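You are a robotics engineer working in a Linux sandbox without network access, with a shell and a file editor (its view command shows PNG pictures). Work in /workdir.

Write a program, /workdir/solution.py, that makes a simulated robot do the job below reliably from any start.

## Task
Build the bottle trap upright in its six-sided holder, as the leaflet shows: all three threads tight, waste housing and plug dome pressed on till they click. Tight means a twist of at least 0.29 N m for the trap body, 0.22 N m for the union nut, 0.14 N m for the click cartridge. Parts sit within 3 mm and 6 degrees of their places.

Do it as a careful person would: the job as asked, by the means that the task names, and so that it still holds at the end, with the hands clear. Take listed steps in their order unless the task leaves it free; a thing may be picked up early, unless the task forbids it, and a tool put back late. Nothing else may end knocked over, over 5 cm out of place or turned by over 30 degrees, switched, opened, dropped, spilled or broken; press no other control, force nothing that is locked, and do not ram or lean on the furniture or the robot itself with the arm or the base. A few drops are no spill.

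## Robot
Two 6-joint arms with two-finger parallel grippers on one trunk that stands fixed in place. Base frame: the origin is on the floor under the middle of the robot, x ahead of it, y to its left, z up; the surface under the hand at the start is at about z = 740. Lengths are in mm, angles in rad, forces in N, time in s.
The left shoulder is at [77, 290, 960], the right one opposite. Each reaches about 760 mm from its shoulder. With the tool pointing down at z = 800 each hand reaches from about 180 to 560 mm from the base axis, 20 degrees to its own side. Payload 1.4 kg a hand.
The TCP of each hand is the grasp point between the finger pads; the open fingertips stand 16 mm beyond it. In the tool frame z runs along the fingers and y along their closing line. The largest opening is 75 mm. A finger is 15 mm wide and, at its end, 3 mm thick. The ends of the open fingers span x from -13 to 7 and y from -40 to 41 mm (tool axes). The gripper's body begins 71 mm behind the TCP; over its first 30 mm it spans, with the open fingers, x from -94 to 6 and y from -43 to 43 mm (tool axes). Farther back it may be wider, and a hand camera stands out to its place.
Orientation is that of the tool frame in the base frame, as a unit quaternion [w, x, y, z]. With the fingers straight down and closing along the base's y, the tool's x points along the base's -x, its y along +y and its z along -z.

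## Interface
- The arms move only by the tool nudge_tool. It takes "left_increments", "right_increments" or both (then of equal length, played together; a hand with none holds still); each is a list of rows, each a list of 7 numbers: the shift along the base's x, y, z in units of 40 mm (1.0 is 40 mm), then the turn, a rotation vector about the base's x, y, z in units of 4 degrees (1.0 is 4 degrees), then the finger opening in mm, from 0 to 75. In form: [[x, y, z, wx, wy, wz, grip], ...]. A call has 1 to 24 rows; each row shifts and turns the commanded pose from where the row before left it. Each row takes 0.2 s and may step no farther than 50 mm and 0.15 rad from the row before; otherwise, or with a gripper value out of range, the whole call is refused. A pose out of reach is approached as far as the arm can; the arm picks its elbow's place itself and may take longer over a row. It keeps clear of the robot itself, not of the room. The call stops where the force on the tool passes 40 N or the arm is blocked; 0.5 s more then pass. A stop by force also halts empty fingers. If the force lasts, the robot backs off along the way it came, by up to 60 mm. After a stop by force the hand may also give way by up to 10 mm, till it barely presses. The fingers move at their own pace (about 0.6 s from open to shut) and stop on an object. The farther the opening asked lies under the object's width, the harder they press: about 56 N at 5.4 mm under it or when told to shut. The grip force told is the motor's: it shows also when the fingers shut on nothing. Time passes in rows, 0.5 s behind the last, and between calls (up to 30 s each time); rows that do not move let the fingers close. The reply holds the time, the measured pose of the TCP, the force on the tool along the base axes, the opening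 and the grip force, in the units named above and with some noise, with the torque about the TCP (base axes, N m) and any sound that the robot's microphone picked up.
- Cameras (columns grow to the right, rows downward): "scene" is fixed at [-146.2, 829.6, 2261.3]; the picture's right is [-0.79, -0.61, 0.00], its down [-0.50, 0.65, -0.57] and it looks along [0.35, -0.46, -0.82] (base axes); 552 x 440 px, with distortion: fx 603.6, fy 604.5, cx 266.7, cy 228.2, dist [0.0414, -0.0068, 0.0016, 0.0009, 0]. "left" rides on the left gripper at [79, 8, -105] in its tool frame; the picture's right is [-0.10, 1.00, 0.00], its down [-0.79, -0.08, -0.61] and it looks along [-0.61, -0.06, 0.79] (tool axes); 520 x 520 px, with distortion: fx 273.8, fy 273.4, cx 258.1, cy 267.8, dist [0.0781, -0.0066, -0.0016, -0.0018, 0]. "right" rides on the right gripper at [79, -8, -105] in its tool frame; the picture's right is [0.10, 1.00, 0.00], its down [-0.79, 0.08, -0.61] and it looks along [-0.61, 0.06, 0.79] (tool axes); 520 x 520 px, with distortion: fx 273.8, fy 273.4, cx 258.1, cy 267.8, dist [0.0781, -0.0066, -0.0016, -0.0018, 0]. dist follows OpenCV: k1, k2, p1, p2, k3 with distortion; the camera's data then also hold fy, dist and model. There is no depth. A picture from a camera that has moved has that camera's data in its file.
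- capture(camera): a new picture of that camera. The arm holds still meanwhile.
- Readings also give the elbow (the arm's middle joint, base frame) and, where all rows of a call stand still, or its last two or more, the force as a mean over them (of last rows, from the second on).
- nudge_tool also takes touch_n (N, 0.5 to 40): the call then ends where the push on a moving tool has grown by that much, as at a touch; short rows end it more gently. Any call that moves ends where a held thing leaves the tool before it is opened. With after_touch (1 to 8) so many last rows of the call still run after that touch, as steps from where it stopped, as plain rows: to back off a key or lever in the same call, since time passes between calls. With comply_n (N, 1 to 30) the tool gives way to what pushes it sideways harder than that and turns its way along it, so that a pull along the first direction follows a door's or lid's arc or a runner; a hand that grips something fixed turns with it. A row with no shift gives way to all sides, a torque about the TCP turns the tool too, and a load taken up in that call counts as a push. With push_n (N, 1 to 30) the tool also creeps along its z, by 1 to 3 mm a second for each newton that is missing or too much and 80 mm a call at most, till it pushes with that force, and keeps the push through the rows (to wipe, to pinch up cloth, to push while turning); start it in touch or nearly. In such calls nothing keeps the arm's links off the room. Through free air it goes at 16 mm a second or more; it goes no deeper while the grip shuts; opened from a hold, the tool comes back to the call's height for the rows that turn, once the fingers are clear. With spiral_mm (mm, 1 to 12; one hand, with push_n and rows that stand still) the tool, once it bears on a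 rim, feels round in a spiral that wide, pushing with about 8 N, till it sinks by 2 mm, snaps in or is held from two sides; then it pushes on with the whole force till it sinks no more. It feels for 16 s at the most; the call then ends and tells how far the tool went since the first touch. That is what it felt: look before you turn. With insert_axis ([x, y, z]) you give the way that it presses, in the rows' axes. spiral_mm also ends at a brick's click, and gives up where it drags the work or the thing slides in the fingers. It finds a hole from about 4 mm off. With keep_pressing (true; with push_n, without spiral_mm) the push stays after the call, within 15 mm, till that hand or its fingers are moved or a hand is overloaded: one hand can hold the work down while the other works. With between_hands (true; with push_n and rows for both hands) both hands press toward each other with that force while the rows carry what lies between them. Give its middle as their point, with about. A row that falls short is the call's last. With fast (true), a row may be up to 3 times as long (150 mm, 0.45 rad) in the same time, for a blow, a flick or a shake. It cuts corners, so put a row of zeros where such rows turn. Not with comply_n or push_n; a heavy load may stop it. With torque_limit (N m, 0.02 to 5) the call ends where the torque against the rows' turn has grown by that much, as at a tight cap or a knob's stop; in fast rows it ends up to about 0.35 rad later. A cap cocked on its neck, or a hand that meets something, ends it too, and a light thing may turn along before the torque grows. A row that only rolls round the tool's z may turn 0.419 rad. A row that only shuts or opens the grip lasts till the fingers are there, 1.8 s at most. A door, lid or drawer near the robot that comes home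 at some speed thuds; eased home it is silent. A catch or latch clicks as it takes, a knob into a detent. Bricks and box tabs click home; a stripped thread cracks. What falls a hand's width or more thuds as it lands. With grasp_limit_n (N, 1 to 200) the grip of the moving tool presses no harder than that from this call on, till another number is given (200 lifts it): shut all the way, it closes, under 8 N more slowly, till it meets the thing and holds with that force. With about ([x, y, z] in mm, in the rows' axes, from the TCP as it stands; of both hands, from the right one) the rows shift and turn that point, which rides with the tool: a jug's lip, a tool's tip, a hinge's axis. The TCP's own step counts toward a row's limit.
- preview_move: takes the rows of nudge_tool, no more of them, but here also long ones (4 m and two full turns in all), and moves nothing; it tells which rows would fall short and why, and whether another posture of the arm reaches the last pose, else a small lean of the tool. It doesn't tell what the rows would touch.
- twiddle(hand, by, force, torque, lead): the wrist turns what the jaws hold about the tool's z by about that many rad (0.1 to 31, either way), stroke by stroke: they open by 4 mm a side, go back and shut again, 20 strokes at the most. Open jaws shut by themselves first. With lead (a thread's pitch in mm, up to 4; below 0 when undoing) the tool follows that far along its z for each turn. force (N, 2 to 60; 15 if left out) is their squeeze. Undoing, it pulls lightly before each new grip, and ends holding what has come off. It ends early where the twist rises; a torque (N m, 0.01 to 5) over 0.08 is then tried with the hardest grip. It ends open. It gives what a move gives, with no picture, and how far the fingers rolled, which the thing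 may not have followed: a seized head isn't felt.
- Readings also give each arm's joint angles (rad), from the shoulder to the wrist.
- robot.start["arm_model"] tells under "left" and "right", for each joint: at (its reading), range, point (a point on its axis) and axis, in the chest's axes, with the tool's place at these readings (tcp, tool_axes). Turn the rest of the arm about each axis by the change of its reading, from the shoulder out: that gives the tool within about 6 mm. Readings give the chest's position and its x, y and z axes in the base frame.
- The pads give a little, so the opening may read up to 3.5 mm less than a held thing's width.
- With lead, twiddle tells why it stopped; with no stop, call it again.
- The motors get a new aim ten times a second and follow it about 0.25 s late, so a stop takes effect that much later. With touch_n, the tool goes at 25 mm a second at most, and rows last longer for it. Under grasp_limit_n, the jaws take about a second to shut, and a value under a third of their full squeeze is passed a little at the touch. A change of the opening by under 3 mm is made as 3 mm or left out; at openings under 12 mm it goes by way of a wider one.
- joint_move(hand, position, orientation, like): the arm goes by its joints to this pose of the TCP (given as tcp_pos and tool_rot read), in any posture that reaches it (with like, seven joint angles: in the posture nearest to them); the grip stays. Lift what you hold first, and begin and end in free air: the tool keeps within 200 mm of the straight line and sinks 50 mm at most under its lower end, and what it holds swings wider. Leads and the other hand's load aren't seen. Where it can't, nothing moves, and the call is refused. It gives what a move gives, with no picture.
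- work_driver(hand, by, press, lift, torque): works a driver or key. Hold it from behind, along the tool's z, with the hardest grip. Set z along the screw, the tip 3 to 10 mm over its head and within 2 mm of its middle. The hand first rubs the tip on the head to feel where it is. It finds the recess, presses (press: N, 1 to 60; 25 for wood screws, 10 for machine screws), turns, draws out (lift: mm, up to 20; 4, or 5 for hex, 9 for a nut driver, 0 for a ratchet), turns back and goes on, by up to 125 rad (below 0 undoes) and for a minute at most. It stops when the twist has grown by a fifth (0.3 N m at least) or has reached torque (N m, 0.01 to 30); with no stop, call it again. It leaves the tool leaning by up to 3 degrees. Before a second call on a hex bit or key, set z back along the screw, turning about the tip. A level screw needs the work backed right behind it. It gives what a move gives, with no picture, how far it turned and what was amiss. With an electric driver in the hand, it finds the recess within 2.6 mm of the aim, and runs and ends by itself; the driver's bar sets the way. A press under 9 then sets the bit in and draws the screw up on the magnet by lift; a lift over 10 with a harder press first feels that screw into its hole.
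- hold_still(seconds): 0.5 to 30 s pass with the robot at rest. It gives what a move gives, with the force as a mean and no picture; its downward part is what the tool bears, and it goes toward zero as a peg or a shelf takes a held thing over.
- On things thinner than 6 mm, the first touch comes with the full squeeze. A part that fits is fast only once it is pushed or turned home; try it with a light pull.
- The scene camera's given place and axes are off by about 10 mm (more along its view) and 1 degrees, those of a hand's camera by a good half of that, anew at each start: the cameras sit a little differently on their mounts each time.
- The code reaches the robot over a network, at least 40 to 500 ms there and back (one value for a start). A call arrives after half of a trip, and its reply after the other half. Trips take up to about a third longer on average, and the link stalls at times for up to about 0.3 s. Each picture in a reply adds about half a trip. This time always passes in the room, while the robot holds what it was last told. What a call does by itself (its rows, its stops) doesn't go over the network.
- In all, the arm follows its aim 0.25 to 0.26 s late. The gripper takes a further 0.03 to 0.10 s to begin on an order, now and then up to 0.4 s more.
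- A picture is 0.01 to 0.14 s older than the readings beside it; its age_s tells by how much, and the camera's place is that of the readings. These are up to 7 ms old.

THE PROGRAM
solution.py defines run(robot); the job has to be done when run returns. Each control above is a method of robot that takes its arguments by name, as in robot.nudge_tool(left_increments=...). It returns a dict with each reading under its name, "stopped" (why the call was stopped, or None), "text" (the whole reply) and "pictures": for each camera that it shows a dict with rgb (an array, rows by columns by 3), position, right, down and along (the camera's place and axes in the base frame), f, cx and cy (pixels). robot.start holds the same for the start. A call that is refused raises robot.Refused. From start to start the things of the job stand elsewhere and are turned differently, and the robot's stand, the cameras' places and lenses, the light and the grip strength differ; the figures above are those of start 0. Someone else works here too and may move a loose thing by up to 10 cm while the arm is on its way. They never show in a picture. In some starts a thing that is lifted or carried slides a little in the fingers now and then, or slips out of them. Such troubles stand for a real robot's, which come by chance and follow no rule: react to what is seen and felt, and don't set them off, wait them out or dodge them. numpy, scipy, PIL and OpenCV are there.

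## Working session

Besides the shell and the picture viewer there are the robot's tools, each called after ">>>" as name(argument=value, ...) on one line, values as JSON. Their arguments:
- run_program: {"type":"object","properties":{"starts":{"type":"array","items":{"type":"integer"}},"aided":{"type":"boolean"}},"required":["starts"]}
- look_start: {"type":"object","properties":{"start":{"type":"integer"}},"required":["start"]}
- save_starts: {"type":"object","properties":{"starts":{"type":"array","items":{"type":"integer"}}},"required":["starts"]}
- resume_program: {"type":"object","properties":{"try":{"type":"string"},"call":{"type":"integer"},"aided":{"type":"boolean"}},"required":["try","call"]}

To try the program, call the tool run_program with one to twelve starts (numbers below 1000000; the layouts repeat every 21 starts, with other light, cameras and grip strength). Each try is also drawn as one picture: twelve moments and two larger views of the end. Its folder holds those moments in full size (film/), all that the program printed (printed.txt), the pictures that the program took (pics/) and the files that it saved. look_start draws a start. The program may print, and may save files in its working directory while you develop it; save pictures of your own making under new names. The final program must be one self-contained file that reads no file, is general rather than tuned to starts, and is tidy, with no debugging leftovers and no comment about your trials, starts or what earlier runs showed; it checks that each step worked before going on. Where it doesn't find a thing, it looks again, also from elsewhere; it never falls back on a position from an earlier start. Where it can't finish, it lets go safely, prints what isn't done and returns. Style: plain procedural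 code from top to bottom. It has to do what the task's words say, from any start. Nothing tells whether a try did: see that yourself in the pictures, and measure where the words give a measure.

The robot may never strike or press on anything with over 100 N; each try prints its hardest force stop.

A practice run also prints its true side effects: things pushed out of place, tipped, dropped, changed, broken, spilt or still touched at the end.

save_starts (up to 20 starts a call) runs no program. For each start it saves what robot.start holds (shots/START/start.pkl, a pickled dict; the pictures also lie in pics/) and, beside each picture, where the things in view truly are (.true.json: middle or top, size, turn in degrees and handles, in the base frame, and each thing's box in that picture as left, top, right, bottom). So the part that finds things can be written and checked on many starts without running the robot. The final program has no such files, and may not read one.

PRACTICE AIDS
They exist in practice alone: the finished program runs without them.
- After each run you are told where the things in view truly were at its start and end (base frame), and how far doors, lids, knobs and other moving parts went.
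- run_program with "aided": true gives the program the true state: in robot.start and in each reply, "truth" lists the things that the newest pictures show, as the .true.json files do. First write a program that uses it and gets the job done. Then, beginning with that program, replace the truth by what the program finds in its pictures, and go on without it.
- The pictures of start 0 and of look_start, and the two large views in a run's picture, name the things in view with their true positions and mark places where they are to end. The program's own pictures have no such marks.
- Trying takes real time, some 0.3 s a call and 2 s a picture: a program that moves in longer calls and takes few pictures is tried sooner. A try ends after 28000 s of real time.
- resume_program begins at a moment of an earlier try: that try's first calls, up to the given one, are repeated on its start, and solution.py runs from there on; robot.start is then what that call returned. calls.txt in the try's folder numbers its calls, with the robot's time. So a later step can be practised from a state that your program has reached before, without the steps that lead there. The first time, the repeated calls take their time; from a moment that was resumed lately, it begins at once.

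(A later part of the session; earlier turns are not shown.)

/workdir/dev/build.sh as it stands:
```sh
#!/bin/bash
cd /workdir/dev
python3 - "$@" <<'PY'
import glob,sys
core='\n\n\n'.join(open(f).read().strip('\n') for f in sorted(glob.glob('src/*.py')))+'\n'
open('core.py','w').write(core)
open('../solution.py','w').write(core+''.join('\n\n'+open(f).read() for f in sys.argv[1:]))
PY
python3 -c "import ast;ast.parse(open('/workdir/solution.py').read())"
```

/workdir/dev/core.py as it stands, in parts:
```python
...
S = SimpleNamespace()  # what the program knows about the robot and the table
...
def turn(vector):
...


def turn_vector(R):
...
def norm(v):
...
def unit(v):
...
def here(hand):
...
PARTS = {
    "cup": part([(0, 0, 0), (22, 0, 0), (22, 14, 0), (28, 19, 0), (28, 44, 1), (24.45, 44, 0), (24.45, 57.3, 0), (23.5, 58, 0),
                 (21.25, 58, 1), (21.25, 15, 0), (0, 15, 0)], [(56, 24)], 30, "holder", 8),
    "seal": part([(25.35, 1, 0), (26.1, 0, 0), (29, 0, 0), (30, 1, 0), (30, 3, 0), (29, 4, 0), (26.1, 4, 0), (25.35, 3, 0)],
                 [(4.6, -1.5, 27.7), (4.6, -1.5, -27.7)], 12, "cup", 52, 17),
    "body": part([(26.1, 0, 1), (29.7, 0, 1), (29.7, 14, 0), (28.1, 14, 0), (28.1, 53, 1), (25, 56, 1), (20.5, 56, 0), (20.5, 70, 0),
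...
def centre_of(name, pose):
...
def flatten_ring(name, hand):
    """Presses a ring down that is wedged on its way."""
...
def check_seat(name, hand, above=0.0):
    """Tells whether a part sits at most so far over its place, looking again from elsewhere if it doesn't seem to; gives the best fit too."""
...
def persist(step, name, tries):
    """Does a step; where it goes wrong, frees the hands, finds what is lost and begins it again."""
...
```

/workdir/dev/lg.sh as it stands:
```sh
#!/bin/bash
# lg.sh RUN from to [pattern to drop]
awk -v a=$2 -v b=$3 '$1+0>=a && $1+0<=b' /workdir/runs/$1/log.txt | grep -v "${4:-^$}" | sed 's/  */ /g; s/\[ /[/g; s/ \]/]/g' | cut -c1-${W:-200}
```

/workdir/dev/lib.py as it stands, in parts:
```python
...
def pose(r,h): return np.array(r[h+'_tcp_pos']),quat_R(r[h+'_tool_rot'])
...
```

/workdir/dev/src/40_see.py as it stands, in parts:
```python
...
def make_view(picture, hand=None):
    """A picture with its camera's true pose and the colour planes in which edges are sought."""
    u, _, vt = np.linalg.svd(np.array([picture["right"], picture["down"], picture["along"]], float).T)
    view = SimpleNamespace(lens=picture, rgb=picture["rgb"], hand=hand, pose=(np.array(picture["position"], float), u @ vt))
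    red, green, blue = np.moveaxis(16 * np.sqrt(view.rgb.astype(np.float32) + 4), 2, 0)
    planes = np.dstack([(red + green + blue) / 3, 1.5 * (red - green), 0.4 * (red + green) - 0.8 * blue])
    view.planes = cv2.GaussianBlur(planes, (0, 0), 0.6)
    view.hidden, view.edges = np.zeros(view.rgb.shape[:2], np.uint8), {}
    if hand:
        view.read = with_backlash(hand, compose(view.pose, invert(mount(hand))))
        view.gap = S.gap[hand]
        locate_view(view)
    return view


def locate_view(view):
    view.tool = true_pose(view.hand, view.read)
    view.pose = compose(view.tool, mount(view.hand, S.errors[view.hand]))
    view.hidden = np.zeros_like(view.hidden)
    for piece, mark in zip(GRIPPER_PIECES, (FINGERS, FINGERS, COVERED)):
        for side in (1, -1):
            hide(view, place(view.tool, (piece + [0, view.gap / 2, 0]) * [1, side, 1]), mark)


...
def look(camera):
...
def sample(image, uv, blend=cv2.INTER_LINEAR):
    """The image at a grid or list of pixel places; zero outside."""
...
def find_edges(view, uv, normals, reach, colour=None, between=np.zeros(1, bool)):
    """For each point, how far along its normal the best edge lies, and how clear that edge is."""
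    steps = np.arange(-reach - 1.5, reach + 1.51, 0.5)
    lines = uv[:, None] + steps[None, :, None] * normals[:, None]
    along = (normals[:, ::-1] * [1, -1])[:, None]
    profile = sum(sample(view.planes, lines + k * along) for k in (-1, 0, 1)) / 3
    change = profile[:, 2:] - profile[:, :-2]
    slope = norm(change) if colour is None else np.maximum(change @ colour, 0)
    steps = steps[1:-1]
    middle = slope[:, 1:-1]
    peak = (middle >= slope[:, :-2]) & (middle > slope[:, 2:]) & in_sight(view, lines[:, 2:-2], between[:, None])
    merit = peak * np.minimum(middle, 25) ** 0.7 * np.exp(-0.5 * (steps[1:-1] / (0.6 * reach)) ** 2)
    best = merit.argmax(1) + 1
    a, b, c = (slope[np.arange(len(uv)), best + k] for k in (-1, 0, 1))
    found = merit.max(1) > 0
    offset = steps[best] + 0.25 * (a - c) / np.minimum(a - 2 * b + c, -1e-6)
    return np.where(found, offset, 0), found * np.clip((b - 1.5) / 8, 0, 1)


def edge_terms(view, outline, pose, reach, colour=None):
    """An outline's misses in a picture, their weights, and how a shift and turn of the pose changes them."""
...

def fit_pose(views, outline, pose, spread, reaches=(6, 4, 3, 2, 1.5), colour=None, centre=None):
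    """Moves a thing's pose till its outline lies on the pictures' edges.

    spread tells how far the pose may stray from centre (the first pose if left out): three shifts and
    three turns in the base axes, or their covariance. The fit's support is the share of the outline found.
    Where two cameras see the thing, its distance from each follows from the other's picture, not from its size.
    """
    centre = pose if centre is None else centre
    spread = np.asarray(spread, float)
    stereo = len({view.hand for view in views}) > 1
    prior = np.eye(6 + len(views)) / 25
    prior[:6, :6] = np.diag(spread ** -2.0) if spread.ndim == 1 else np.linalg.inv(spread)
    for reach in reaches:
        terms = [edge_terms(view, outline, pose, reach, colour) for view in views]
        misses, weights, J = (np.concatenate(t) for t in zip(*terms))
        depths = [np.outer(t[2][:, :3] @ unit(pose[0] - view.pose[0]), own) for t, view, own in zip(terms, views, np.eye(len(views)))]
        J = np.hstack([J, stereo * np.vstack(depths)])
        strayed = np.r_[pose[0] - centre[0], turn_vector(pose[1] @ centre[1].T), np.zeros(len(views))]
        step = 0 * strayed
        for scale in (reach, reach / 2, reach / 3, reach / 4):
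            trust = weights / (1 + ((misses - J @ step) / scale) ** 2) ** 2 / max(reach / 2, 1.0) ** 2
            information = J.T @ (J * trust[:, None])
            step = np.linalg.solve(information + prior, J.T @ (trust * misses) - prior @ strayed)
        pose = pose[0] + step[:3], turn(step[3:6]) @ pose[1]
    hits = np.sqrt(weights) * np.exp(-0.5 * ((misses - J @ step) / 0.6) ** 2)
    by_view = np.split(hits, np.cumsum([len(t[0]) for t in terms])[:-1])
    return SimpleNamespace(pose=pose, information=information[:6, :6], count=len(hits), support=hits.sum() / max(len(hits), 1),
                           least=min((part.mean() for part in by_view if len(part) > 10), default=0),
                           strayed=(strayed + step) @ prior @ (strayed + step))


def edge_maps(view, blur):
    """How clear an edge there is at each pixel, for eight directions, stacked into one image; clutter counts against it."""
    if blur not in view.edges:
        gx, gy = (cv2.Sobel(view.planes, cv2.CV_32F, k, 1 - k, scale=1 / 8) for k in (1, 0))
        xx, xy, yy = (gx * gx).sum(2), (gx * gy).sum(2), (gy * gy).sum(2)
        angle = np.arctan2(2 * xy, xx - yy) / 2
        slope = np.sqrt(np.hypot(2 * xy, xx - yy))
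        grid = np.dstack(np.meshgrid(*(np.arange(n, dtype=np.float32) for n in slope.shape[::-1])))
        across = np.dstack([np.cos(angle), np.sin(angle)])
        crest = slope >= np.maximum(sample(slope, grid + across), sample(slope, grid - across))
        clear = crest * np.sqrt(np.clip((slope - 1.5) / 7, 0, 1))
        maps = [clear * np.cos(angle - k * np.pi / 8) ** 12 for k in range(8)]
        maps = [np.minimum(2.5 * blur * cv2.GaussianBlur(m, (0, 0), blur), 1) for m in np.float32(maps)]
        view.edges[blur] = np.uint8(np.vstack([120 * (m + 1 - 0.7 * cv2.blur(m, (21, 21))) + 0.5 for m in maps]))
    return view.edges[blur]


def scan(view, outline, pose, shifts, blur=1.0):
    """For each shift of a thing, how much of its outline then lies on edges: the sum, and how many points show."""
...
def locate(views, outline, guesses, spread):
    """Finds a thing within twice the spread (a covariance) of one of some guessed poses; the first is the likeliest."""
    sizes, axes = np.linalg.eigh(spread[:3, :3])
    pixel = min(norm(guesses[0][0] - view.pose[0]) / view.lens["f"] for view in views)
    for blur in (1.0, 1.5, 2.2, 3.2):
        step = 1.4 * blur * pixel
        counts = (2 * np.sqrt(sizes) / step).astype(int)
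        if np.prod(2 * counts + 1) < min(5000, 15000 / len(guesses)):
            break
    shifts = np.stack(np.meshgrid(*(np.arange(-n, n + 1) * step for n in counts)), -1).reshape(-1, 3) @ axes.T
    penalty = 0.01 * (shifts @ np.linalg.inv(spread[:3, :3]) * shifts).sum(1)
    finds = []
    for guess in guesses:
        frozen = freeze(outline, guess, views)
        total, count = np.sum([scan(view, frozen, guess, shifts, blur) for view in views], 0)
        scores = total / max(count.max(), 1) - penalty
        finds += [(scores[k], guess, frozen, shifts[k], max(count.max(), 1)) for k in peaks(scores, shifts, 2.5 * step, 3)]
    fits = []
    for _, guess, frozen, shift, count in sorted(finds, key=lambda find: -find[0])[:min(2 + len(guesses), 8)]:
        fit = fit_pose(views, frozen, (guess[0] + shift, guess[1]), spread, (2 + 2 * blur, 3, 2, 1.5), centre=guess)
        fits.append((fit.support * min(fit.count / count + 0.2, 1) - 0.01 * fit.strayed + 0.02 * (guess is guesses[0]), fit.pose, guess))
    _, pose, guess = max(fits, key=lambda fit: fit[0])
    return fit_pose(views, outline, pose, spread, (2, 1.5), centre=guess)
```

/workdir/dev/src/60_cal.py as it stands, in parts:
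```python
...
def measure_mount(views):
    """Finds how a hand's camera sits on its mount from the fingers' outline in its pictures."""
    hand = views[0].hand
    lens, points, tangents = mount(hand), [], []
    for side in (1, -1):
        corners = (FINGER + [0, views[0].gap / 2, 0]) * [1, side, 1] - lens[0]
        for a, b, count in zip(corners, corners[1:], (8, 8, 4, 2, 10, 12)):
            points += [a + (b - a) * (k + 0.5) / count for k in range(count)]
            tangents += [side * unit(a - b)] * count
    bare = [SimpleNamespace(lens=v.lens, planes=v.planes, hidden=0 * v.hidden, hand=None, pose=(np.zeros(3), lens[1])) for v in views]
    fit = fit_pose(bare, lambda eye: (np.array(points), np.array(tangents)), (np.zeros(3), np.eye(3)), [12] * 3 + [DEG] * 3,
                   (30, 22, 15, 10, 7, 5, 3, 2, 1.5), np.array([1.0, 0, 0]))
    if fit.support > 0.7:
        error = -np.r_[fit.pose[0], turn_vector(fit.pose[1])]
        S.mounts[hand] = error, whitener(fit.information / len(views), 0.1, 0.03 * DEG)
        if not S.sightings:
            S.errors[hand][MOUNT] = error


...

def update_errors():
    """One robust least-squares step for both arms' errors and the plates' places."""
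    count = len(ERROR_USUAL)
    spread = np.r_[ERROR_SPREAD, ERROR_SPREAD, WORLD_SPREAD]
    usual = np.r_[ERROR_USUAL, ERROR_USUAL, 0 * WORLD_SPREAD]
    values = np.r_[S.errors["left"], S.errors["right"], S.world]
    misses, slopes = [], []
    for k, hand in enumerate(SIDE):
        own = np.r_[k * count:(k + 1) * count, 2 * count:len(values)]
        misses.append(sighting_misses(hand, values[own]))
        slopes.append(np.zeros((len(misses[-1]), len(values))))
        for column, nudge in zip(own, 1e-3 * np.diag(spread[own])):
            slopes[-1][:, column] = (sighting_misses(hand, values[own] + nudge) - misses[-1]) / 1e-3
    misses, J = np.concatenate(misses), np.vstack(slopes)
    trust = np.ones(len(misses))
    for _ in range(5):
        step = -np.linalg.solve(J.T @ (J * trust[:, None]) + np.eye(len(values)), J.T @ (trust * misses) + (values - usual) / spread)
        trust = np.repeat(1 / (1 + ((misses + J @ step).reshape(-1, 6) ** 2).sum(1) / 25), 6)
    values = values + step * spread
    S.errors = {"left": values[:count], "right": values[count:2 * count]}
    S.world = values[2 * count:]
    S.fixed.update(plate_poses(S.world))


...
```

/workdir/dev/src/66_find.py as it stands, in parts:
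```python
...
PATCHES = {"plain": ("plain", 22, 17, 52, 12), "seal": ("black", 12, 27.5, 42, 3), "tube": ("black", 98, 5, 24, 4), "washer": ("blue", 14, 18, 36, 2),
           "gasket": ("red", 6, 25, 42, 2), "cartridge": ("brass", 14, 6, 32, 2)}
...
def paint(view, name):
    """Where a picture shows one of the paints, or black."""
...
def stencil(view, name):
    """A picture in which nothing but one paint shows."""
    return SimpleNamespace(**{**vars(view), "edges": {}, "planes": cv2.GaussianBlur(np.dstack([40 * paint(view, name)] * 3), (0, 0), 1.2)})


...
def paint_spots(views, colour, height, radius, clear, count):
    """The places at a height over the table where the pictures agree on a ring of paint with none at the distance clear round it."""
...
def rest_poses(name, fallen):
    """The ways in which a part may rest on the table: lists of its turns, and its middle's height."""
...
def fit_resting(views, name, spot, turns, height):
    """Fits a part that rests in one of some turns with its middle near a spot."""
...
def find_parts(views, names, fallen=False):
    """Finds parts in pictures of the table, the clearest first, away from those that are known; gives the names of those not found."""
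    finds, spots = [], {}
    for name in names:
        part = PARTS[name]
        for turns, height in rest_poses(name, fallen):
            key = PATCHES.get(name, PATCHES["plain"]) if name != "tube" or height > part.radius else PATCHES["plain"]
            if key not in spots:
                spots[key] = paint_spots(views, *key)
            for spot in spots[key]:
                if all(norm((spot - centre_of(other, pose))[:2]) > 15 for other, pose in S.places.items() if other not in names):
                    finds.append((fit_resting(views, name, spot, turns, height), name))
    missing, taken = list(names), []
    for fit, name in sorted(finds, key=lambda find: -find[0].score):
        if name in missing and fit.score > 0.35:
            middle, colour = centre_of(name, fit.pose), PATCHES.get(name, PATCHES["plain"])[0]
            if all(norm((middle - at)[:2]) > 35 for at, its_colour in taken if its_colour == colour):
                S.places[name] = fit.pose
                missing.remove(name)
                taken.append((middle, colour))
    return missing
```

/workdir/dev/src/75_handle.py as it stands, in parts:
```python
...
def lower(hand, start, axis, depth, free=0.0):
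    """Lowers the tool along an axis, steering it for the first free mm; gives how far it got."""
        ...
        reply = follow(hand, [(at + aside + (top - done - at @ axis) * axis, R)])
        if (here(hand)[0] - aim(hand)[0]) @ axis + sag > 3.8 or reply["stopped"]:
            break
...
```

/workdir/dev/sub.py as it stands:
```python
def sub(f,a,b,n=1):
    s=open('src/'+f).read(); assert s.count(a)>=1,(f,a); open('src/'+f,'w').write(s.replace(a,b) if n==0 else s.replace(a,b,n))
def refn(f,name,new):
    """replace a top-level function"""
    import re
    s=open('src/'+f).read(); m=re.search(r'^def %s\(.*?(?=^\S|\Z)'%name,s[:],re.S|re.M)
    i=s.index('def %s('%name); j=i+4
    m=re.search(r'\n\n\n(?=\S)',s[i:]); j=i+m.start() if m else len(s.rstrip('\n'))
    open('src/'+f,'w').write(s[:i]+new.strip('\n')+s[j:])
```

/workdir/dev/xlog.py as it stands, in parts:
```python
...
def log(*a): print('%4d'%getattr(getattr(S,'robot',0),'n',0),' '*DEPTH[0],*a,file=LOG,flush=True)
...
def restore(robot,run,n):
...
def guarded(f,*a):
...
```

```bash
cd /workdir/dev && export OMP_NUM_THREADS=1 && python3 - <<'E'
exec(open('sub.py').read())
sub('40_see.py','''    for reach in reaches:
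        terms = [edge_terms(view, outline, pose, reach, colour) for view in views]
        misses, weights, J = (np.concatenate(t) for t in zip(*terms))
        depths = [np.outer(t[2][:, :3] @ unit(pose[0] - view.pose[0]), own) for t, view, own in zip(terms, views, np.eye(len(views)))]
        J = np.hstack([J, stereo * np.vstack(depths)])
        strayed = np.r_[pose[0] - centre[0], turn_vector(pose[1] @ centre[1].T), np.zeros(len(views))]
''','''    sights, farther = sight_lines(views, pose[0]), np.zeros(len(views))
    for reach in reaches:
        terms = [edge_terms(view, outline, (pose[0] + by * sight, pose[1]), reach, colour) for view, sight, by in zip(views, sights, farther)]
        misses, weights, J = (np.concatenate(t) for t in zip(*terms))
        J = np.hstack([J, np.vstack([np.outer(t[2][:, :3] @ sight, own) for t, sight, own in zip(terms, sights, np.eye(len(views)))])])
        strayed = np.r_[pose[0] - centre[0], turn_vector(pose[1] @ centre[1].T), farther]
''')
sub('40_see.py','''        pose = pose[0] + step[:3], turn(step[3:6]) @ pose[1]
''','''        pose, farther = (pose[0] + step[:3], turn(step[3:6]) @ pose[1]), farther + step[6:]
''')
sub('40_see.py','''    stereo = len({view.hand for view in views}) > 1
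''','')
sub('40_see.py','''    Where two cameras see the thing, its distance from each follows from the other's picture, not from its size.
''','')
sub('40_see.py','''def fit_pose(''','''def sight_lines(views, point):
    """The directions in which pictures aren't trusted: where both hands see a thing, its distance from each follows from the other's picture."""
    return [unit(point - view.pose[0]) * (len({view.hand for view in views}) > 1) for view in views]


def fit_pose(''')
sub('40_see.py','''        total, count = np.sum([scan(view, frozen, guess, shifts, blur) for view in views], 0)
''','''        total, count = np.sum([scan(view, frozen, guess, shifts - np.outer(shifts @ sight, sight), blur)
                               for view, sight in zip(views, sight_lines(views, guess[0]))], 0)
''')
sub('40_see.py','''    return fit_pose(views, outline, pose, spread, (2, 1.5), centre=guess)''','''    return fit_pose(views, outline, pose, spread, (3, 2, 1.5), centre=guess)''')
E
./build.sh xlog.py; python3 t23.py;  python3 t21.py 049_start{44,47,58,43,46,48} 046_start21 | cut -c1-110
```

```text
1360 [-5.  -0.4 -0.5] prior [-4.4 -0.1 22.2] fit 0.64 0.62 [-5.5  0.1 18.3] truth [-7  1 18] in tool [ 4.7 -0.  -1.9]
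1388 [ 0.  -5.6 -2. ] prior [ 5.7 -3.   6.6] fit 0.47 0.30 [-1.2 -0.2  2.3] truth [-1  1  3] in tool [ 5.3  0.9 -6.6]
1422 [-0.7 -2.1 -1.5] prior [-2.5  1.8  9. ] fit 0.66 0.65 [-7.4  3.9  3.9] truth [-8  4  4] in tool [ 6.3 -0.3 -4.6]
1443 [-0.3 -5.  -2. ] prior [-1.3  1.2  8.3] fit 0.49 0.31 [-8.   3.8  4.2] truth [-7  5  4] in tool [ 5.9  1.2 -5.4]
1469 [ 0.1 -4.6 -2.6] prior [ 4.5 -1.3  7.9] fit 0.52 0.40 [-2.4  1.3  4.5] truth [-1  3  5] in tool [ 4.5  1.8 -5.9]
44 183 seal 2 old 0.84 new 0.54(0.39)/146 [ 0.4  0.  -0.2] lean 2.3 tilt 0 z [792.0, 796.0]] 0.9s
44 591 gasket 2 old 0.85 new 0.71(0.69)/192 [ 1.  -0.1 -0.7] lean 1.9 tilt 0 z [952.0, 960.0]] 1.1s
47 232 seal 2 old 0.49 new 0.60(0.40)/165 [-5.5  2.5  7.1] lean 24.8 tilt 27 z [783.0, 820.0]] 1.1s
47 249 seal 2 old 0.39 new 0.14(0.10)/152 [5.9 3.5 6.3] lean 21.8 tilt 71 z [752.0, 825.0]] 1.1s
47 271 seal 2 old 0.43 new 0.18(0.13)/113 [-2.2 -4.4  7.7] lean 22.5 tilt 71 z [752.0, 825.0]] 1.2s
47 1397 gasket 2 old 0.79 new 0.56(0.44)/192 [-1.3 -0.7  0.6] lean 1.9 tilt 0 z [952.0, 960.0]] 1.1s
58 179 seal 2 old 0.57 new 0.43(0.43)/80 [ 1.3 -0.   0.6] lean 0.5 tilt 13 z [790.0, 811.0]] 0.9s
58 198 seal 2 old 0.70 new 0.50(0.50)/80 [-0.1  0.1  0.4] lean 1.4 tilt 0 z [792.0, 796.0]] 0.9s
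43 198 seal 2 old 0.50 new 0.34(0.31)/150 [ 0.  -0.6  7.8] lean 7.2 tilt 2 z [797.0, 804.0]] 1.0s
43 220 seal 2 old 0.77 new 0.43(0.34)/146 [-0.4  0.1 -0.2] lean 2.6 tilt 0 z [792.0, 796.0]] 1.0s
43 671 gasket 2 old 0.68 new 0.56(0.50)/188 [-0.2 -0.2 -0.4] lean 3.7 tilt 0 z [952.0, 960.0]] 1.2s
46 182 seal 2 old 0.73 new 0.52(0.49)/156 [-3.4 -1.6  7. ] lean 19.8 tilt 21 z [786.0, 818.0]] 1.0s
46 204 seal 2 old 0.50 new 0.51(0.48)/154 [-4.4 -1.8  6. ] lean 21.7 tilt 21 z [786.0, 818.0]] 1.0s
46 1245 gasket 2 old 0.76 new 0.54(0.30)/190 [-0.9 -0.7  0.4] lean 0.8 tilt 1 z [952.0, 961.0]] 1.2s
48 180 seal 2 old 0.77 new 0.55(0.47)/150 [0.3 0.6 0. ] lean 1.1 tilt 0 z [792.0, 796.0]] 1.0s
48 650 gasket 2 old 0.76 new 0.55(0.54)/186 [-0.2 -0.6 -0.4] lean 1.9 tilt 0 z [952.0, 960.0]] 1.2s
21 230 seal 2 old 0.76 new 0.46(0.46)/130 [-1.2 -1.2  6.7] lean 12.3 tilt 15 z [788.0, 814.0]] 1.0s
21 241 seal 1 old 0.56 new 0.38(0.38)/74 [-0.7 -0.8  5.6] lean 12.3 tilt 14 z [788.0, 813.0]] 0.5s
21 252 seal 1 old 0.58 new 0.40(0.40)/74 [-0.7 -0.8  5.5] lean 12.0 tilt 14 z [788.0, 813.0]] 0.5s
21 266 seal 1 old 0.48 new 0.41(0.41)/76 [-0.5 -0.8  5.5] lean 11.5 tilt 14 z [788.0, 813.0]] 0.5s
21 728 gasket 2 old 0.49 new 0.50(0.34)/190 [3.1 5.1 1.8] lean 7.7 tilt 7 z [950.0, 968.0]] 1.2s
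21 741 gasket 1 old 0.61 new 0.53(0.53)/93 [-0.7 -1.  -1.2] lean 3.0 tilt 0 z [952.0, 960.0]] 0.9s
```

```bash
cd /workdir/dev && export OMP_NUM_THREADS=1 && python3 - <<'E'
exec(open('sub.py').read())
sub('40_see.py','colour=None, centre=None):','colour=None, centre=None, farther=0.0):')
sub('40_see.py','sights, farther = sight_lines(views, pose[0]), np.zeros(len(views))','sights, farther = sight_lines(views, pose[0]), farther + np.zeros(len(views))')
sub('40_see.py','return SimpleNamespace(pose=pose, information','return SimpleNamespace(pose=pose, farther=farther, information')
sub('40_see.py','''(guess is guesses[0]), fit.pose, guess))
    _, pose, guess = max(fits, key=lambda fit: fit[0])
    return fit_pose(views, outline, pose, spread, (3, 2, 1.5), centre=guess)''','''(guess is guesses[0]), fit, guess))
    _, fit, guess = max(fits, key=lambda fit: fit[0])
    return fit_pose(views, outline, fit.pose, spread, (2, 1.5), centre=guess, farther=fit.farther)''')
sub('40_see.py','''(2 + 2 * blur, 3, 2, 1.5), centre=guess)''','''(2 + 2 * blur, 3, 2, 1.5), centre=guess,
                       farther=-np.array(sight_lines(views, guess[0])) @ shift / 2)''')
E
./build.sh xlog.py; python3 t23.py
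```

```text
1360 [-5.  -0.4 -0.5] prior [-4.4 -0.1 22.2] fit 0.64 0.62 [-5.4  0.  18.3] truth [-7  1 18] in tool [ 4.7  0.  -1.9]
1388 [ 0.  -5.6 -2. ] prior [ 5.8 -2.9  6.6] fit 0.62 0.58 [-0.9  0.   1.5] truth [-1  1  3] in tool [ 5.3  0.9 -6.7]
1422 [ 0.1 -2.7 -1.7] prior [-1.5  1.3  8.9] fit 0.65 0.64 [-7.2  3.8  3.9] truth [-8  4  4] in tool [ 6.4 -0.2 -5.6]
1443 [-0.4 -5.  -2. ] prior [-1.3  1.2  8.3] fit 0.66 0.65 [-7.5  3.9  3.5] truth [-7  5  4] in tool [ 5.9  1.1 -5.4]
1469 [ 0.1 -4.6 -2.6] prior [ 4.7 -1.   7.9] fit 0.57 0.47 [-1.6  1.8  2.9] truth [-1  3  5] in tool [ 4.5  1.5 -5.9]
```

```bash
cd /workdir/dev && export OMP_NUM_THREADS=1 && python3 - <<'E'
exec(open('sub.py').read())
sub('40_see.py','''centre=guess,
                       farther=-np.array(sight_lines(views, guess[0])) @ shift / 2)''','centre=guess)')
sub('75_handle.py','''+ sag > 3.8 or reply["stopped"]:''','''+ sag > 3.8 or reply[hand + "_contact_force"] @ axis > 15 or reply["stopped"]:''')
E
./build.sh xlog.py; python3 t23.py; ls ../runs/049_start46/state_1* | tr '\n' ' '
cat > r1.py <<'E'
def main(robot):
    restore(robot,'049_start46',180)
    hand='right' if norm(here('right')[0]-S.fixed['holder'][0])<norm(here('left')[0]-S.fixed['holder'][0]) else 'left'
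    name='seal'
    flatten_ring(name,hand)
    sits,fit=check_seat(name,hand,0)
    log('sits',sits)
    if not sits:
        S.built.remove(name); S.places[name],S.lost_at=fit.pose,S.fixed['holder'][0]
        persist(build_in,name,3)
    look('scene')
def run(robot): guarded(main,robot)
E
./build.sh xlog.py r1.py; grep -n "flatten_ring" ../runs/049_start46/log.txt
```

```text
1360 [-5.  -0.4 -0.5] prior [-4.4 -0.1 22.2] fit 0.64 0.62 [-5.4 -0.  18.3] truth [-7  1 18] in tool [ 4.7  0.  -1.9]
1388 [ 0.  -5.6 -2. ] prior [ 5.8 -2.9  6.6] fit 0.63 0.59 [-0.8  0.1  1.4] truth [-1  1  3] in tool [ 5.3  0.8 -6.7]
1422 [ 0.1 -2.7 -1.7] prior [-1.5  1.3  8.9] fit 0.65 0.64 [-7.3  3.8  3.9] truth [-8  4  4] in tool [ 6.4 -0.2 -5.6]
1443 [-0.4 -5.  -2. ] prior [-1.3  1.2  8.3] fit 0.65 0.64 [-7.5  3.9  3.5] truth [-7  5  4] in tool [ 5.9  1.2 -5.4]
1469 [ 0.1 -4.6 -2.6] prior [ 4.5 -1.2  7.9] fit 0.53 0.40 [-1.7  1.7  4.5] truth [-1  3  5] in tool [ 4.5  1.7 -5.8]
../runs/049_start46/state_1022.pkl ../runs/049_start46/state_1024.pkl ../runs/049_start46/state_1046.pkl ../runs/049_start46/state_105.pkl ../runs/049_start46/state_1083.pkl ../runs/049_start46/state_1085.pkl ../runs/049_start46/state_1140.pkl ../runs/049_start46/state_1141.pkl ../runs/049_start46/state_1158.pkl ../runs/049_start46/state_1196.pkl ../runs/049_start46/state_1198.pkl ../runs/049_start46/state_1216.pkl ../runs/049_start46/state_1243.pkl ../runs/049_start46/state_1245.pkl ../runs/049_start46/state_1247.pkl ../runs/049_start46/state_1268.pkl ../runs/049_start46/state_1294.pkl ../runs/049_start46/state_1296.pkl ../runs/049_start46/state_132.pkl ../runs/049_start46/state_134.pkl ../runs/049_start46/state_1354.pkl ../runs/049_start46/state_147.pkl ../runs/049_start46/state_1489.pkl ../runs/049_start46/state_1491.pkl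 ../runs/049_start46/state_1585.pkl ../runs/049_start46/state_1586.pkl ../runs/049_start46/state_1602.pkl ../runs/049_start46/state_1638.pkl ../runs/049_start46/state_180.pkl 60: 180   ===== flatten_ring seal left t274 cpu68
636:1243   ===== flatten_ring gasket right t1465 cpu212
```

```bash
cd /workdir/dev && sed -i "s/^    hand=.*/    hand='left'/" r1.py && ./build.sh xlog.py r1.py
```

```text
(no output)
```

>>> resume_program(try="049_start46", call=180, aided=true)

```text
start 46: the program ran to its end; ended at 365 s after 77 calls; force stops 0; side effects: none; picture: runs/050_start46/film.png
truly, at the start (base frame, mm): trap cup middle [582.0, 220.0, 769.0], turned -92.0 degrees; cup seal middle [465.0, -67.0, 756.0], turned -90.0 degrees; dip tube middle [535.0, 350.0, 790.0], turned 80.0 degrees; cone washer middle [461.0, -156.0, 758.0], turned -90.0 degrees; basin gasket middle [565.0, -330.0, 744.0], turned -114.0 degrees; waste strainer middle [386.0, 62.0, 751.0], turned -11.0 degrees; trap body middle [376.0, 333.0, 766.0], turned -132.0 degrees; union nut middle [645.0, 116.0, 752.0], turned 27.0 degrees; waste housing middle [482.0, 446.0, 764.0], turned -172.0 degrees; click cartridge middle [638.0, -213.0, 751.0], turned 82.0 degrees; plug dome middle [599.0, -86.0, 751.0], turned -59.0 degrees
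truly, at the end (base frame, mm): trap cup middle [520.0, 99.0, 777.0], turned -90.0 degrees; cup seal middle [520.0, 99.0, 794.0], turned 20.0 degrees; dip tube middle [535.0, 350.0, 790.0], turned 80.0 degrees; cone washer middle [461.0, -156.0, 758.0], turned -90.0 degrees; basin gasket middle [565.0, -330.0, 744.0], turned -114.0 degrees; waste strainer middle [386.0, 62.0, 751.0], turned -11.0 degrees; trap body middle [376.0, 333.0, 766.0], turned -132.0 degrees; union nut middle [645.0, 116.0, 752.0], turned 27.0 degrees; waste housing middle [482.0, 446.0, 764.0], turned -172.0 degrees; click cartridge middle [638.0, -213.0, 751.0], turned 82.0 degrees; plug dome middle [599.0, -86.0, 751.0], turned -59.0 degrees; leaflet middle [814.0, 61.0, 873.0], turned -91.0 degrees
```

```bash
cd /workdir/dev;  W=170 ./lg.sh 050_start46 0 1480 'reg \|see cup'
```

```text
 180 ===== flatten_ring seal left t274 cpu0
 182 see seal 0.55(0.54)/156 moved [-3.5 -1.6 7.1] at [-3.5 -1.6 61.1] lean [-16.6 -9.4] T[seal [515.0, 97.0] yaw -41.0 tilt 21 z [786.0, 818.0]]
 182 SEAT seal 0.55 [-3.5 -1.6 7.1] [-16.6 -9.4]
 182 ===== check_seat seal left t274 cpu2
 184 see seal 0.55(0.53)/156 moved [-3.5 -1.6 7.1] at [-3.5 -1.6 61.1] lean [-16.3 -9.3] T[seal [515.0, 97.0] yaw -41.0 tilt 21 z [786.0, 818.0]]
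 184 SEAT seal 0.55 [-3.5 -1.6 7.1] [-16.3 -9.3]
 185 watch left [463. 111. 851.]
 187 see seal 0.54(0.48)/150 moved [-3.9 -2.2 6.5] at [-3.9 -2.2 60.5] lean [-18.2 -9.] T[seal [515.0, 97.0] yaw -41.0 tilt 21 z [786.0, 818.0]]
 187 SEAT seal 0.54 [-3.9 -2.2 6.5] [-18.2 -9.]
 188 watch right [497. -31. 840.]
 190 see seal 0.53(0.52)/156 moved [-4.5 -2.1 6.8] at [-4.5 -2.1 60.8] lean [-17.5 -8.6] T[seal [515.0, 97.0] yaw -41.0 tilt 21 z [786.0, 818.0]]
 190 SEAT seal 0.53 [-4.5 -2.1 6.8] [-17.5 -8.6]
 191 watch left [462. 111. 850.]
 193 see seal 0.52(0.51)/156 moved [-4.3 -2.1 6.7] at [-4.3 -2.1 60.7] lean [-17.3 -8.3] T[seal [515.0, 97.0] yaw -41.0 tilt 21 z [786.0, 818.0]]
 193 SEAT seal 0.52 [-4.3 -2.1 6.7] [-17.3 -8.3]
 193 sits False
 193 ===== build_in seal t284 cpu7
 193 direct seal 32 0.02
 193 ===== shift_part seal t284 cpu9
 193 move seal 0.00 [320. -120. 740.]
 193 take seal left 0 [255. 52. 0.] q2 2.10
 196 resting seal 14 0.50/130 [1.1 -0.9 -0.] [-0. -0.2 0.] T[seal [515.0, 97.0] yaw -41.0 tilt 21 z [786.0, 818.0]]
 202 resting seal 4 0.50/98 [-0.4 -0.4 -0.5] [0.1 -0.2 -0.] T[seal [515.0, 97.0] yaw -41.0 tilt 21 z [786.0, 818.0]]
 212 held seal 0.84/83 [-0.6 0.2 0.] [0.1 1.2 -0.1] gap 2.8 T[seal [495.0, 112.0] yaw -40.0 tilt 20 z [838.0, 868.0]]
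 212 taken True gap 2.8
 224 lowered 5.7 of 14.0 at [340.6 -100.9 756.6] lag [-0.5 1.7 -5.7] F [-2.0, 2.6, 5.0] T [-0.02, 0.01, 0.01] gap 2.8
 228 resting seal 20 0.61/128 [2.3 -5.2 1.7] [-0. 0.1 0.] T[seal [323.0, -120.0] yaw -41.0 tilt 0 z [740.0, 744.0]]
 228 direct seal 372 0.44
 228 take seal left 1 [240. 37. 0.] q2 1.83
 230 resting seal 14 0.73/128 [-2. 1.1 -0.8] [-0.1 0.1 0.] T[seal [323.0, -120.0] yaw -41.0 tilt 0 z [740.0, 744.0]]
 234 resting seal 4 0.79/118 [-0.1 1. -1.5] [-0.1 0.2 -0.] T[seal [323.0, -120.0] yaw -41.0 tilt 0 z [740.0, 744.0]]
 238 held seal 0.62/122 [6.2 -0. -3.5] [1.3 -0.3 -1.] gap 3.2 T[seal [312.0, -103.0] yaw -29.0 tilt 2 z [784.0, 790.0]]
 238 taken True gap 3.2
 238 ===== put_in seal left t341 cpu16
 242 watch right [489. -78. 896.]
 244 see seal 0.71(0.64)/202 moved [-3.6 0.6 0.7] at [-4.9 2.1 84.] lean [5. -1.] T[seal [515.0, 101.0] yaw 19.0 tilt 4 z [821.0, 832.0]]
 247 see seal 0.68(0.59)/207 moved [0.5 1. -0.2] at [0.7 3. 72.3] lean [-0.1 0.1] T[seal [521.0, 102.0] yaw 20.0 tilt 1 z [813.0, 817.0]]
 250 see seal 0.69(0.62)/206 moved [0.1 0. -0.2] at [0.8 0. 69.7] lean [0.3 -0.3] T[seal [520.0, 99.0] yaw 20.0 tilt 1 z [810.0, 815.0]]
 252 ===== flatten_ring seal left t362 cpu19
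 254 see seal 0.54(0.54)/152 moved [0.2 0.2 -0.1] at [0.2 0.2 53.9] lean [-1.9 -1.] T[seal [520.0, 99.0] yaw 20.0 tilt 0 z [792.0, 796.0]]
 254 SEAT seal 0.54 [0.2 0.2 -0.1] [-1.9 -1.]
 254 ===== check_seat seal left t362 cpu20
 256 see seal 0.54(0.53)/154 moved [0. 0.2 -0.1] at [0. 0.2 53.9] lean [-1.5 -1.2] T[seal [520.0, 99.0] yaw 20.0 tilt 0 z [792.0, 796.0]]
 256 SEAT seal 0.54 [0. 0.2 -0.1] [-1.5 -1.2]
 257 END t362 cpu22 T[cup [520.0, 99.0] yaw -90.0 tilt 0 z [748.0, 806.0]] T[seal [520.0, 99.0] yaw 20.0 tilt 0 z [792.0, 796.0]]
```

```bash
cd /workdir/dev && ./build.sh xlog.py
```

```text
(no output)
```

>>> run_program(starts=[49,50,51,52,53,55,56,57,59,60,61,62], aided=true)

```text
start 49: the simulator could not run this start; take another

start 50: the simulator could not run this start; take another

start 51: the simulator could not run this start; take another

start 52: the program did not end by itself; ended at 139 s after 86 calls; force stops 0; side effects: none; picture: runs/051_start52/film.png
truly, at the start (base frame, mm): trap cup middle [409.0, 144.0, 769.0], turned 0.0 degrees; cup seal middle [465.0, -67.0, 756.0], turned -90.0 degrees; dip tube middle [450.0, 490.0, 790.0], turned 126.0 degrees; cone washer middle [464.0, -146.0, 758.0], turned -94.0 degrees; basin gasket middle [580.0, 222.0, 744.0], turned -67.0 degrees; waste strainer middle [304.0, -155.0, 751.0], turned -145.0 degrees; trap body middle [399.0, 356.0, 766.0], turned -52.0 degrees; union nut middle [480.0, 259.0, 752.0], turned -167.0 degrees; waste housing middle [516.0, 377.0, 764.0], turned 66.0 degrees; click cartridge middle [674.0, -302.0, 751.0], turned 10.0 degrees; plug dome middle [587.0, -36.0, 751.0], turned 156.0 degrees
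truly, at the end (base frame, mm): trap cup middle [409.0, 144.0, 769.0], turned 0.0 degrees; cup seal middle [465.0, -67.0, 756.0], turned -90.0 degrees; cone washer middle [464.0, -146.0, 758.0], turned -94.0 degrees; basin gasket middle [580.0, 222.0, 744.0], turned -67.0 degrees; waste strainer middle [304.0, -155.0, 751.0], turned -145.0 degrees; trap body middle [399.0, 356.0, 766.0], turned -52.0 degrees; union nut middle [480.0, 259.0, 752.0], turned -167.0 degrees; waste housing middle [516.0, 377.0, 764.0], turned 66.0 degrees; click cartridge middle [674.0, -302.0, 751.0], turned 10.0 degrees; plug dome middle [587.0, -36.0, 751.0], turned 156.0 degrees; leaflet middle [792.0, 111.0, 873.0], turned -93.0 degrees

start 53: the simulator could not run this start; take another

start 55: the simulator could not run this start; take another

start 56: the simulator could not run this start; take another

start 57: the simulator could not run this start; take another

start 59: the simulator could not run this start; take another

start 60: the simulator could not run this start; take another

start 61: the simulator could not run this start; take another

start 62: the simulator could not run this start; take another
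```

```bash
cd /workdir/runs; ls -d 051*; for d in 051*; do echo $d $(tail -1 $d/calls.txt 2>/dev/null) $(tail -c 200 $d/printed.txt 2>/dev/null); done; free -m; dmesg 2>/dev/null | tail -5; df -h /workdir | tail -1; ps aux --sort=-rss | head -5 | cut -c1-200
```

```text
051_start49
051_start50
051_start51
051_start52
051_start53
051_start55
051_start56
051_start57
051_start59
051_start60
051_start61
051_start62
051_start49
051_start50
051_start51
051_start52 86 138.9 s capture
051_start53
051_start55
051_start56
051_start57
051_start59
051_start60
051_start61
051_start62
               total        used        free      shared  buff/cache   available
Mem:            3984         341        3684          13         166        3643
Swap:              0           0           0
/dev/vda        252G  4.5G   77G   6% /
USER       PID %CPU %MEM    VSZ   RSS TTY      STAT START   TIME COMMAND
root         1  0.3  0.3  68548 15564 ?        S<Ll Jan01   2:49 /process_api --firecracker-init --addr 0.0.0.0:2024 --max-ws-buffer-size 32768 --block-local-connections --log-vsock-port 5002 --contro
agent    13128  0.0  0.1   7112  4220 ?        R    03:24   0:00 ps aux --sort=-rss
agent      449  0.0  0.0   6144  3380 ?        Ss   Jan01   0:00 bash /dev/fd/3
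```

```bash
cd /workdir/dev && export OMP_NUM_THREADS=1 && sed -i "s/'049_start48',48,100/'046_start21',21,105/" t24.py && python3 t24.py; for d in ../runs/051_*; do echo $d $(ls $d/pics | wc -l) $(ls $d/pics | sort -n | tail -1) $(stat -c %y $d/pics | cut -c12-19); done
```

```text
import 80 MB 80 cpu 0
replay 43 280 MB 273 cpu 8
leaflet 361 MB 299 cpu 10
[]
parts 458 MB 458 cpu 50
121.1392 139.5264
../runs/051_start49 88 104_right.png 03:17:08
../runs/051_start50 88 108_right.png 03:12:12
../runs/051_start51 88 117_right.png 03:17:08
../runs/051_start52 88 105_right.png 03:11:59
../runs/051_start53 88 105_right.png 03:12:27
../runs/051_start55 88 107_right.png 03:12:16
../runs/051_start56 88 105_right.png 03:17:08
../runs/051_start57 88 107_right.png 03:17:08
../runs/051_start59 88 104_right.png 03:12:17
../runs/051_start60 88 110_right.png 03:17:08
../runs/051_start61 88 105_right.png 03:12:21
../runs/051_start62 88 110_right.png 03:12:15
```

```bash
cd /workdir/dev && export OMP_NUM_THREADS=1 && grep -n "planes\|\.edges" src/*.py xlog.py dbg.py | cut -c1-170; python3 - <<'E'
exec(open('sub.py').read())
sub('40_see.py','''    """A picture with its camera's true pose and the colour planes in which edges are sought."""''','''    """A picture with its camera's true pose, what is hidden in it, and a store for images that are worked out from it."""''')
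sub('40_see.py','''    red, green, blue = np.moveaxis(16 * np.sqrt(view.rgb.astype(np.float32) + 4), 2, 0)
    planes = np.dstack([(red + green + blue) / 3, 1.5 * (red - green), 0.4 * (red + green) - 0.8 * blue])
    view.planes = cv2.GaussianBlur(planes, (0, 0), 0.6)
    view.hidden, view.edges =''','''    view.hidden, view.store =''')
sub('40_see.py','''def locate_view(view):''','''def planes(view):
    """The colour planes in which edges are sought."""
    if "planes" not in view.store:
        red, green, blue = np.moveaxis(16 * np.sqrt(view.rgb.astype(np.float32) + 4), 2, 0)
        view.store["planes"] = cv2.GaussianBlur(np.dstack([(red + green + blue) / 3, 1.5 * (red - green), 0.4 * (red + green) - 0.8 * blue]), (0, 0), 0.6)
    return view.store["planes"]


def locate_view(view):''')
sub('40_see.py','sample(view.planes, lines','sample(planes(view), lines')
sub('40_see.py','cv2.Sobel(view.planes,','cv2.Sobel(planes(view),')
sub('40_see.py','view.edges','view.store',0)
sub('60_cal.py','planes=v.planes, hidden=0 * v.hidden','rgb=v.rgb, store={}, hidden=0 * v.hidden')
sub('60_cal.py','''        update_errors()
        locate_view(view)
''','''        update_errors()
        locate_view(view)
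    view.store.clear()
''')
sub('66_find.py','''"edges": {}, "planes": cv2.GaussianBlur(np.dstack([40 * paint(view, name)] * 3), (0, 0), 1.2)})''','''"store": {"planes": cv2.GaussianBlur(np.dstack([40 * paint(view, name)] * 3), (0, 0), 1.2)}})''')
sub('66_find.py','''    finds, spots = [], {}
    for name in names:
        part = PARTS[name]
        for turns, height in rest_poses(name, fallen):
            key = PATCHES.get(name, PATCHES["plain"]) if name != "tube" or height > part.radius else PATCHES["plain"]
            if key not in spots:
                spots[key] = paint_spots(views, *key)
            for spot in spots[key]:
                if all(norm((spot - centre_of(other, pose))[:2]) > 15 for other, pose in S.places.items() if other not in names):
                    finds.append((fit_resting(views, name, spot, turns, height), name))
''','''    finds, sought = [], {}
    for name in names:
        for turns, height in rest_poses(name, fallen):
            patch = PATCHES[name if name in PATCHES and (name != "tube" or height > PARTS[name].radius) else "plain"]
            sought.setdefault(patch, []).append((name, turns, height))
    for patch, rests in sought.items():
        for spot in paint_spots(views, *patch):
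            if all(norm((spot - centre_of(other, pose))[:2]) > 15 for other, pose in S.places.items() if other not in names):
                finds += [(fit_resting(views, name, spot, turns, height), name) for name, turns, height in rests]
            for view in views:
                view.store.clear()
''')
E
./build.sh xlog.py; sed -i '$d' t24.py; python3 undef.py | grep -v "unused local"; python3 t24.py
```

```text
src/40_see.py:13:    """A picture with its camera's true pose and the colour planes in which edges are sought."""
src/40_see.py:17:    planes = np.dstack([(red + green + blue) / 3, 1.5 * (red - green), 0.4 * (red + green) - 0.8 * blue])
src/40_see.py:18:    view.planes = cv2.GaussianBlur(planes, (0, 0), 0.6)
src/40_see.py:19:    view.hidden, view.edges = np.zeros(view.rgb.shape[:2], np.uint8), {}
src/40_see.py:103:    profile = sum(sample(view.planes, lines + k * along) for k in (-1, 0, 1)) / 3
src/40_see.py:163:    if blur not in view.edges:
src/40_see.py:164:        gx, gy = (cv2.Sobel(view.planes, cv2.CV_32F, k, 1 - k, scale=1 / 8) for k in (1, 0))
src/40_see.py:174:        view.edges[blur] = np.uint8(np.vstack([120 * (m + 1 - 0.7 * cv2.blur(m, (21, 21))) + 0.5 for m in maps]))
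src/40_see.py:175:    return view.edges[blur]
src/50_fixed.py:79:    light, redness, yellowness = np.moveaxis(cv2.GaussianBlur(view.planes, (0, 0), 0.8), 2, 0)
src/60_cal.py:27:    bare = [SimpleNamespace(lens=v.lens, planes=v.planes, hidden=0 * v.hidden, hand=None, pose=(np.zeros(3), lens[1])) for v in views]
src/66_find.py:32:    return SimpleNamespace(**{**vars(view), "edges": {}, "planes": cv2.GaussianBlur(np.dstack([40 * paint(view, name)] * 3), (0, 0), 1.2)})
unused globals {'run'}
import 80 MB 80 cpu 0Traceback (most recent call last):
  File "/workdir/dev/t24.py", line 5, in <module>
    V=replay('046_start21',21,105); mem('replay %d'%len(V))
  File "<string>", line 37, in replay
  File "/workdir/dev/core.py", line 891, in find_workplace
    match, pose = find_plates(views, plates, [450, 0], 550, np.arange(-120, 121, 3) * DEG)
                  ~~~~~~~~~~~^^^^^^^^^^^^^^^^^^^^^^^^^^^^^^^^^^^^^^^^^^^^^^^^^^^^^^^^^^^^^
  File "/workdir/dev/core.py", line 875, in find_plates
    plan = np.clip(sum(sample(wood_and_table(v), pixels(v, points)) for v in views), -1, 1)
                   ~~~^^^^^^^^^^^^^^^^^^^^^^^^^^^^^^^^^^^^^^^^^^^^^^^^^^^^^^^^^^^^^
  File "/workdir/dev/core.py", line 875, in <genexpr>
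    plan = np.clip(sum(sample(wood_and_table(v), pixels(v, points)) for v in views), -1, 1)
                              ~~~~~~~~~~~~~~^^^
  File "/workdir/dev/core.py", line 863, in wood_and_table
    light, redness, yellowness = np.moveaxis(cv2.GaussianBlur(view.planes, (0, 0), 0.8), 2, 0)
                                                              ^^^^^^^^^^^
AttributeError: 'types.SimpleNamespace' object has no attribute 'planes'
```

```bash
cd /workdir/dev && export OMP_NUM_THREADS=1 && sed -i 's/view\.planes, (0, 0), 0.8/planes(view), (0, 0), 0.8/' src/50_fixed.py && ./build.sh xlog.py; python3 t24.py; cat src/50_fixed.py | sed -n 70,135p
```

```text
import 80 MB 80 cpu 0
replay 43 163 MB 140 cpu 9
leaflet 226 MB 162 cpu 11
[]
parts 241 MB 194 cpu 66
    curves = [prism_edges(rectangle(-39.8, 39.8, -120.1, 120.1), 0.9, 6.2, eye, 9)]
    curves += [prism_edges(rectangle(x - 3, x + 3, -75.2, 110.3), 14, 14, eye, 9, True) for x in (-9, 9)]
    curves += [circle_edges([30.8 * s, 110 * s, 6.6], 3.3, 8) for s in (1, -1)]
    curves += [circle_edges(BUSH, 13, 14), circle_edges(BUSH, 4.2, 8)]
    return unhidden(curves, eye, bush_solid, 60)


def wood_and_table(view):
    """For each pixel, +1 where it looks like wood and -1 where it looks like the table."""
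    light, redness, yellowness = np.moveaxis(cv2.GaussianBlur(planes(view), (0, 0), 0.8), 2, 0)
    wood = (redness > 0.13 * light) & (yellowness > 0.13 * light)
    table = redness < -0.05 * light
    return (wood.astype(np.float32) - table) * (view.hidden == 0)


def find_plates(views, plates, near, within, yaws):
    """The best place on the table for a set of wooden plates (middle, half size), and how well it matches."""
    cell = 5.0
    span = cell * (max((norm(np.array(middle)) + norm(np.array(half))) // cell for middle, half in plates) + 6)
    grid = np.arange(-within - span, within + span + 1, cell)
    points = np.stack(np.broadcast_arrays(near[0] + grid[:, None], near[1] + grid[None], TABLE + 6), -1)
    plan = np.clip(sum(sample(wood_and_table(v), pixels(v, points)) for v in views), -1, 1)
    offsets = np.stack(np.meshgrid(*[np.arange(-span, span + 1, cell)] * 2, indexing="ij"), -1)
    best = -1.0, None
    for yaw in yaws:
        beyond = np.min([(np.abs(offsets @ rz(yaw)[:2, :2] - middle) - half).max(-1) for middle, half in plates], 0)
        inside, around = beyond < -3, (beyond > 4) & (beyond < 22)
        pattern = (inside / inside.sum() - around / around.sum()).astype(np.float32) / 2
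        _, match, _, (j, i) = cv2.minMaxLoc(cv2.matchTemplate(plan, pattern, cv2.TM_CCORR))
        if match > best[0]:
            best = match, (np.array([near[0] - within + cell * i, near[1] - within + cell * j, TABLE]), rz(yaw))
    return best


def find_workplace(views):
    """Finds holder and rack roughly; tells how well they match."""
    plates = [([0, 0], PLATES["holder"][0]), (RACK_FROM_HOLDER[:2], PLATES["rack"][0])]
    match, pose = find_plates(views, plates, [450, 0], 550, np.arange(-120, 121, 3) * DEG)
    S.first_guess = pose
    S.fixed = {"holder": pose, "rack": (place(pose, RACK_FROM_HOLDER), pose[1]), "leaflet": (place(pose, [175, 0, 0]), pose[1])}
    return match


def sight_plate(view, name, within):
    """The holder's or rack's pose as this picture shows it, or None."""
    half, rim, outline = PLATES[name]
    pose = S.fixed[name]
    if within > 10:
        yaws = bearing(pose[1][:, 0]) + np.arange(-9, 10, 3) * DEG
        match, pose = find_plates([view], [([0, 0], half)], pose[0], within, yaws)
        if match < 0.4:
            return None
    spread = [25] * 3 + [4 * DEG] * 3
    fit = fit_pose([view], rim, pose, spread, (14, 10, 7, 5, 3, 2)[0 if within > 10 else 2:], np.array([0, -0.8, -0.6]))
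    fit = fit_pose([view], outline, fit.pose, spread, (3, 2, 1.5, 1.5), centre=pose)
    return fit if fit.support > 0.5 and fit.count > 60 else None


PLATES = {"holder": ([50, 70], holder_rim, holder_outline), "rack": ([40, 120], rack_rim, rack_outline)}
RACK_FROM_HOLDER = np.array([-55.0, -250.0, 0.0])
BUSH = np.array([0.0, -102.2, 27.1])
HOLDER_TOP = 19.0
```

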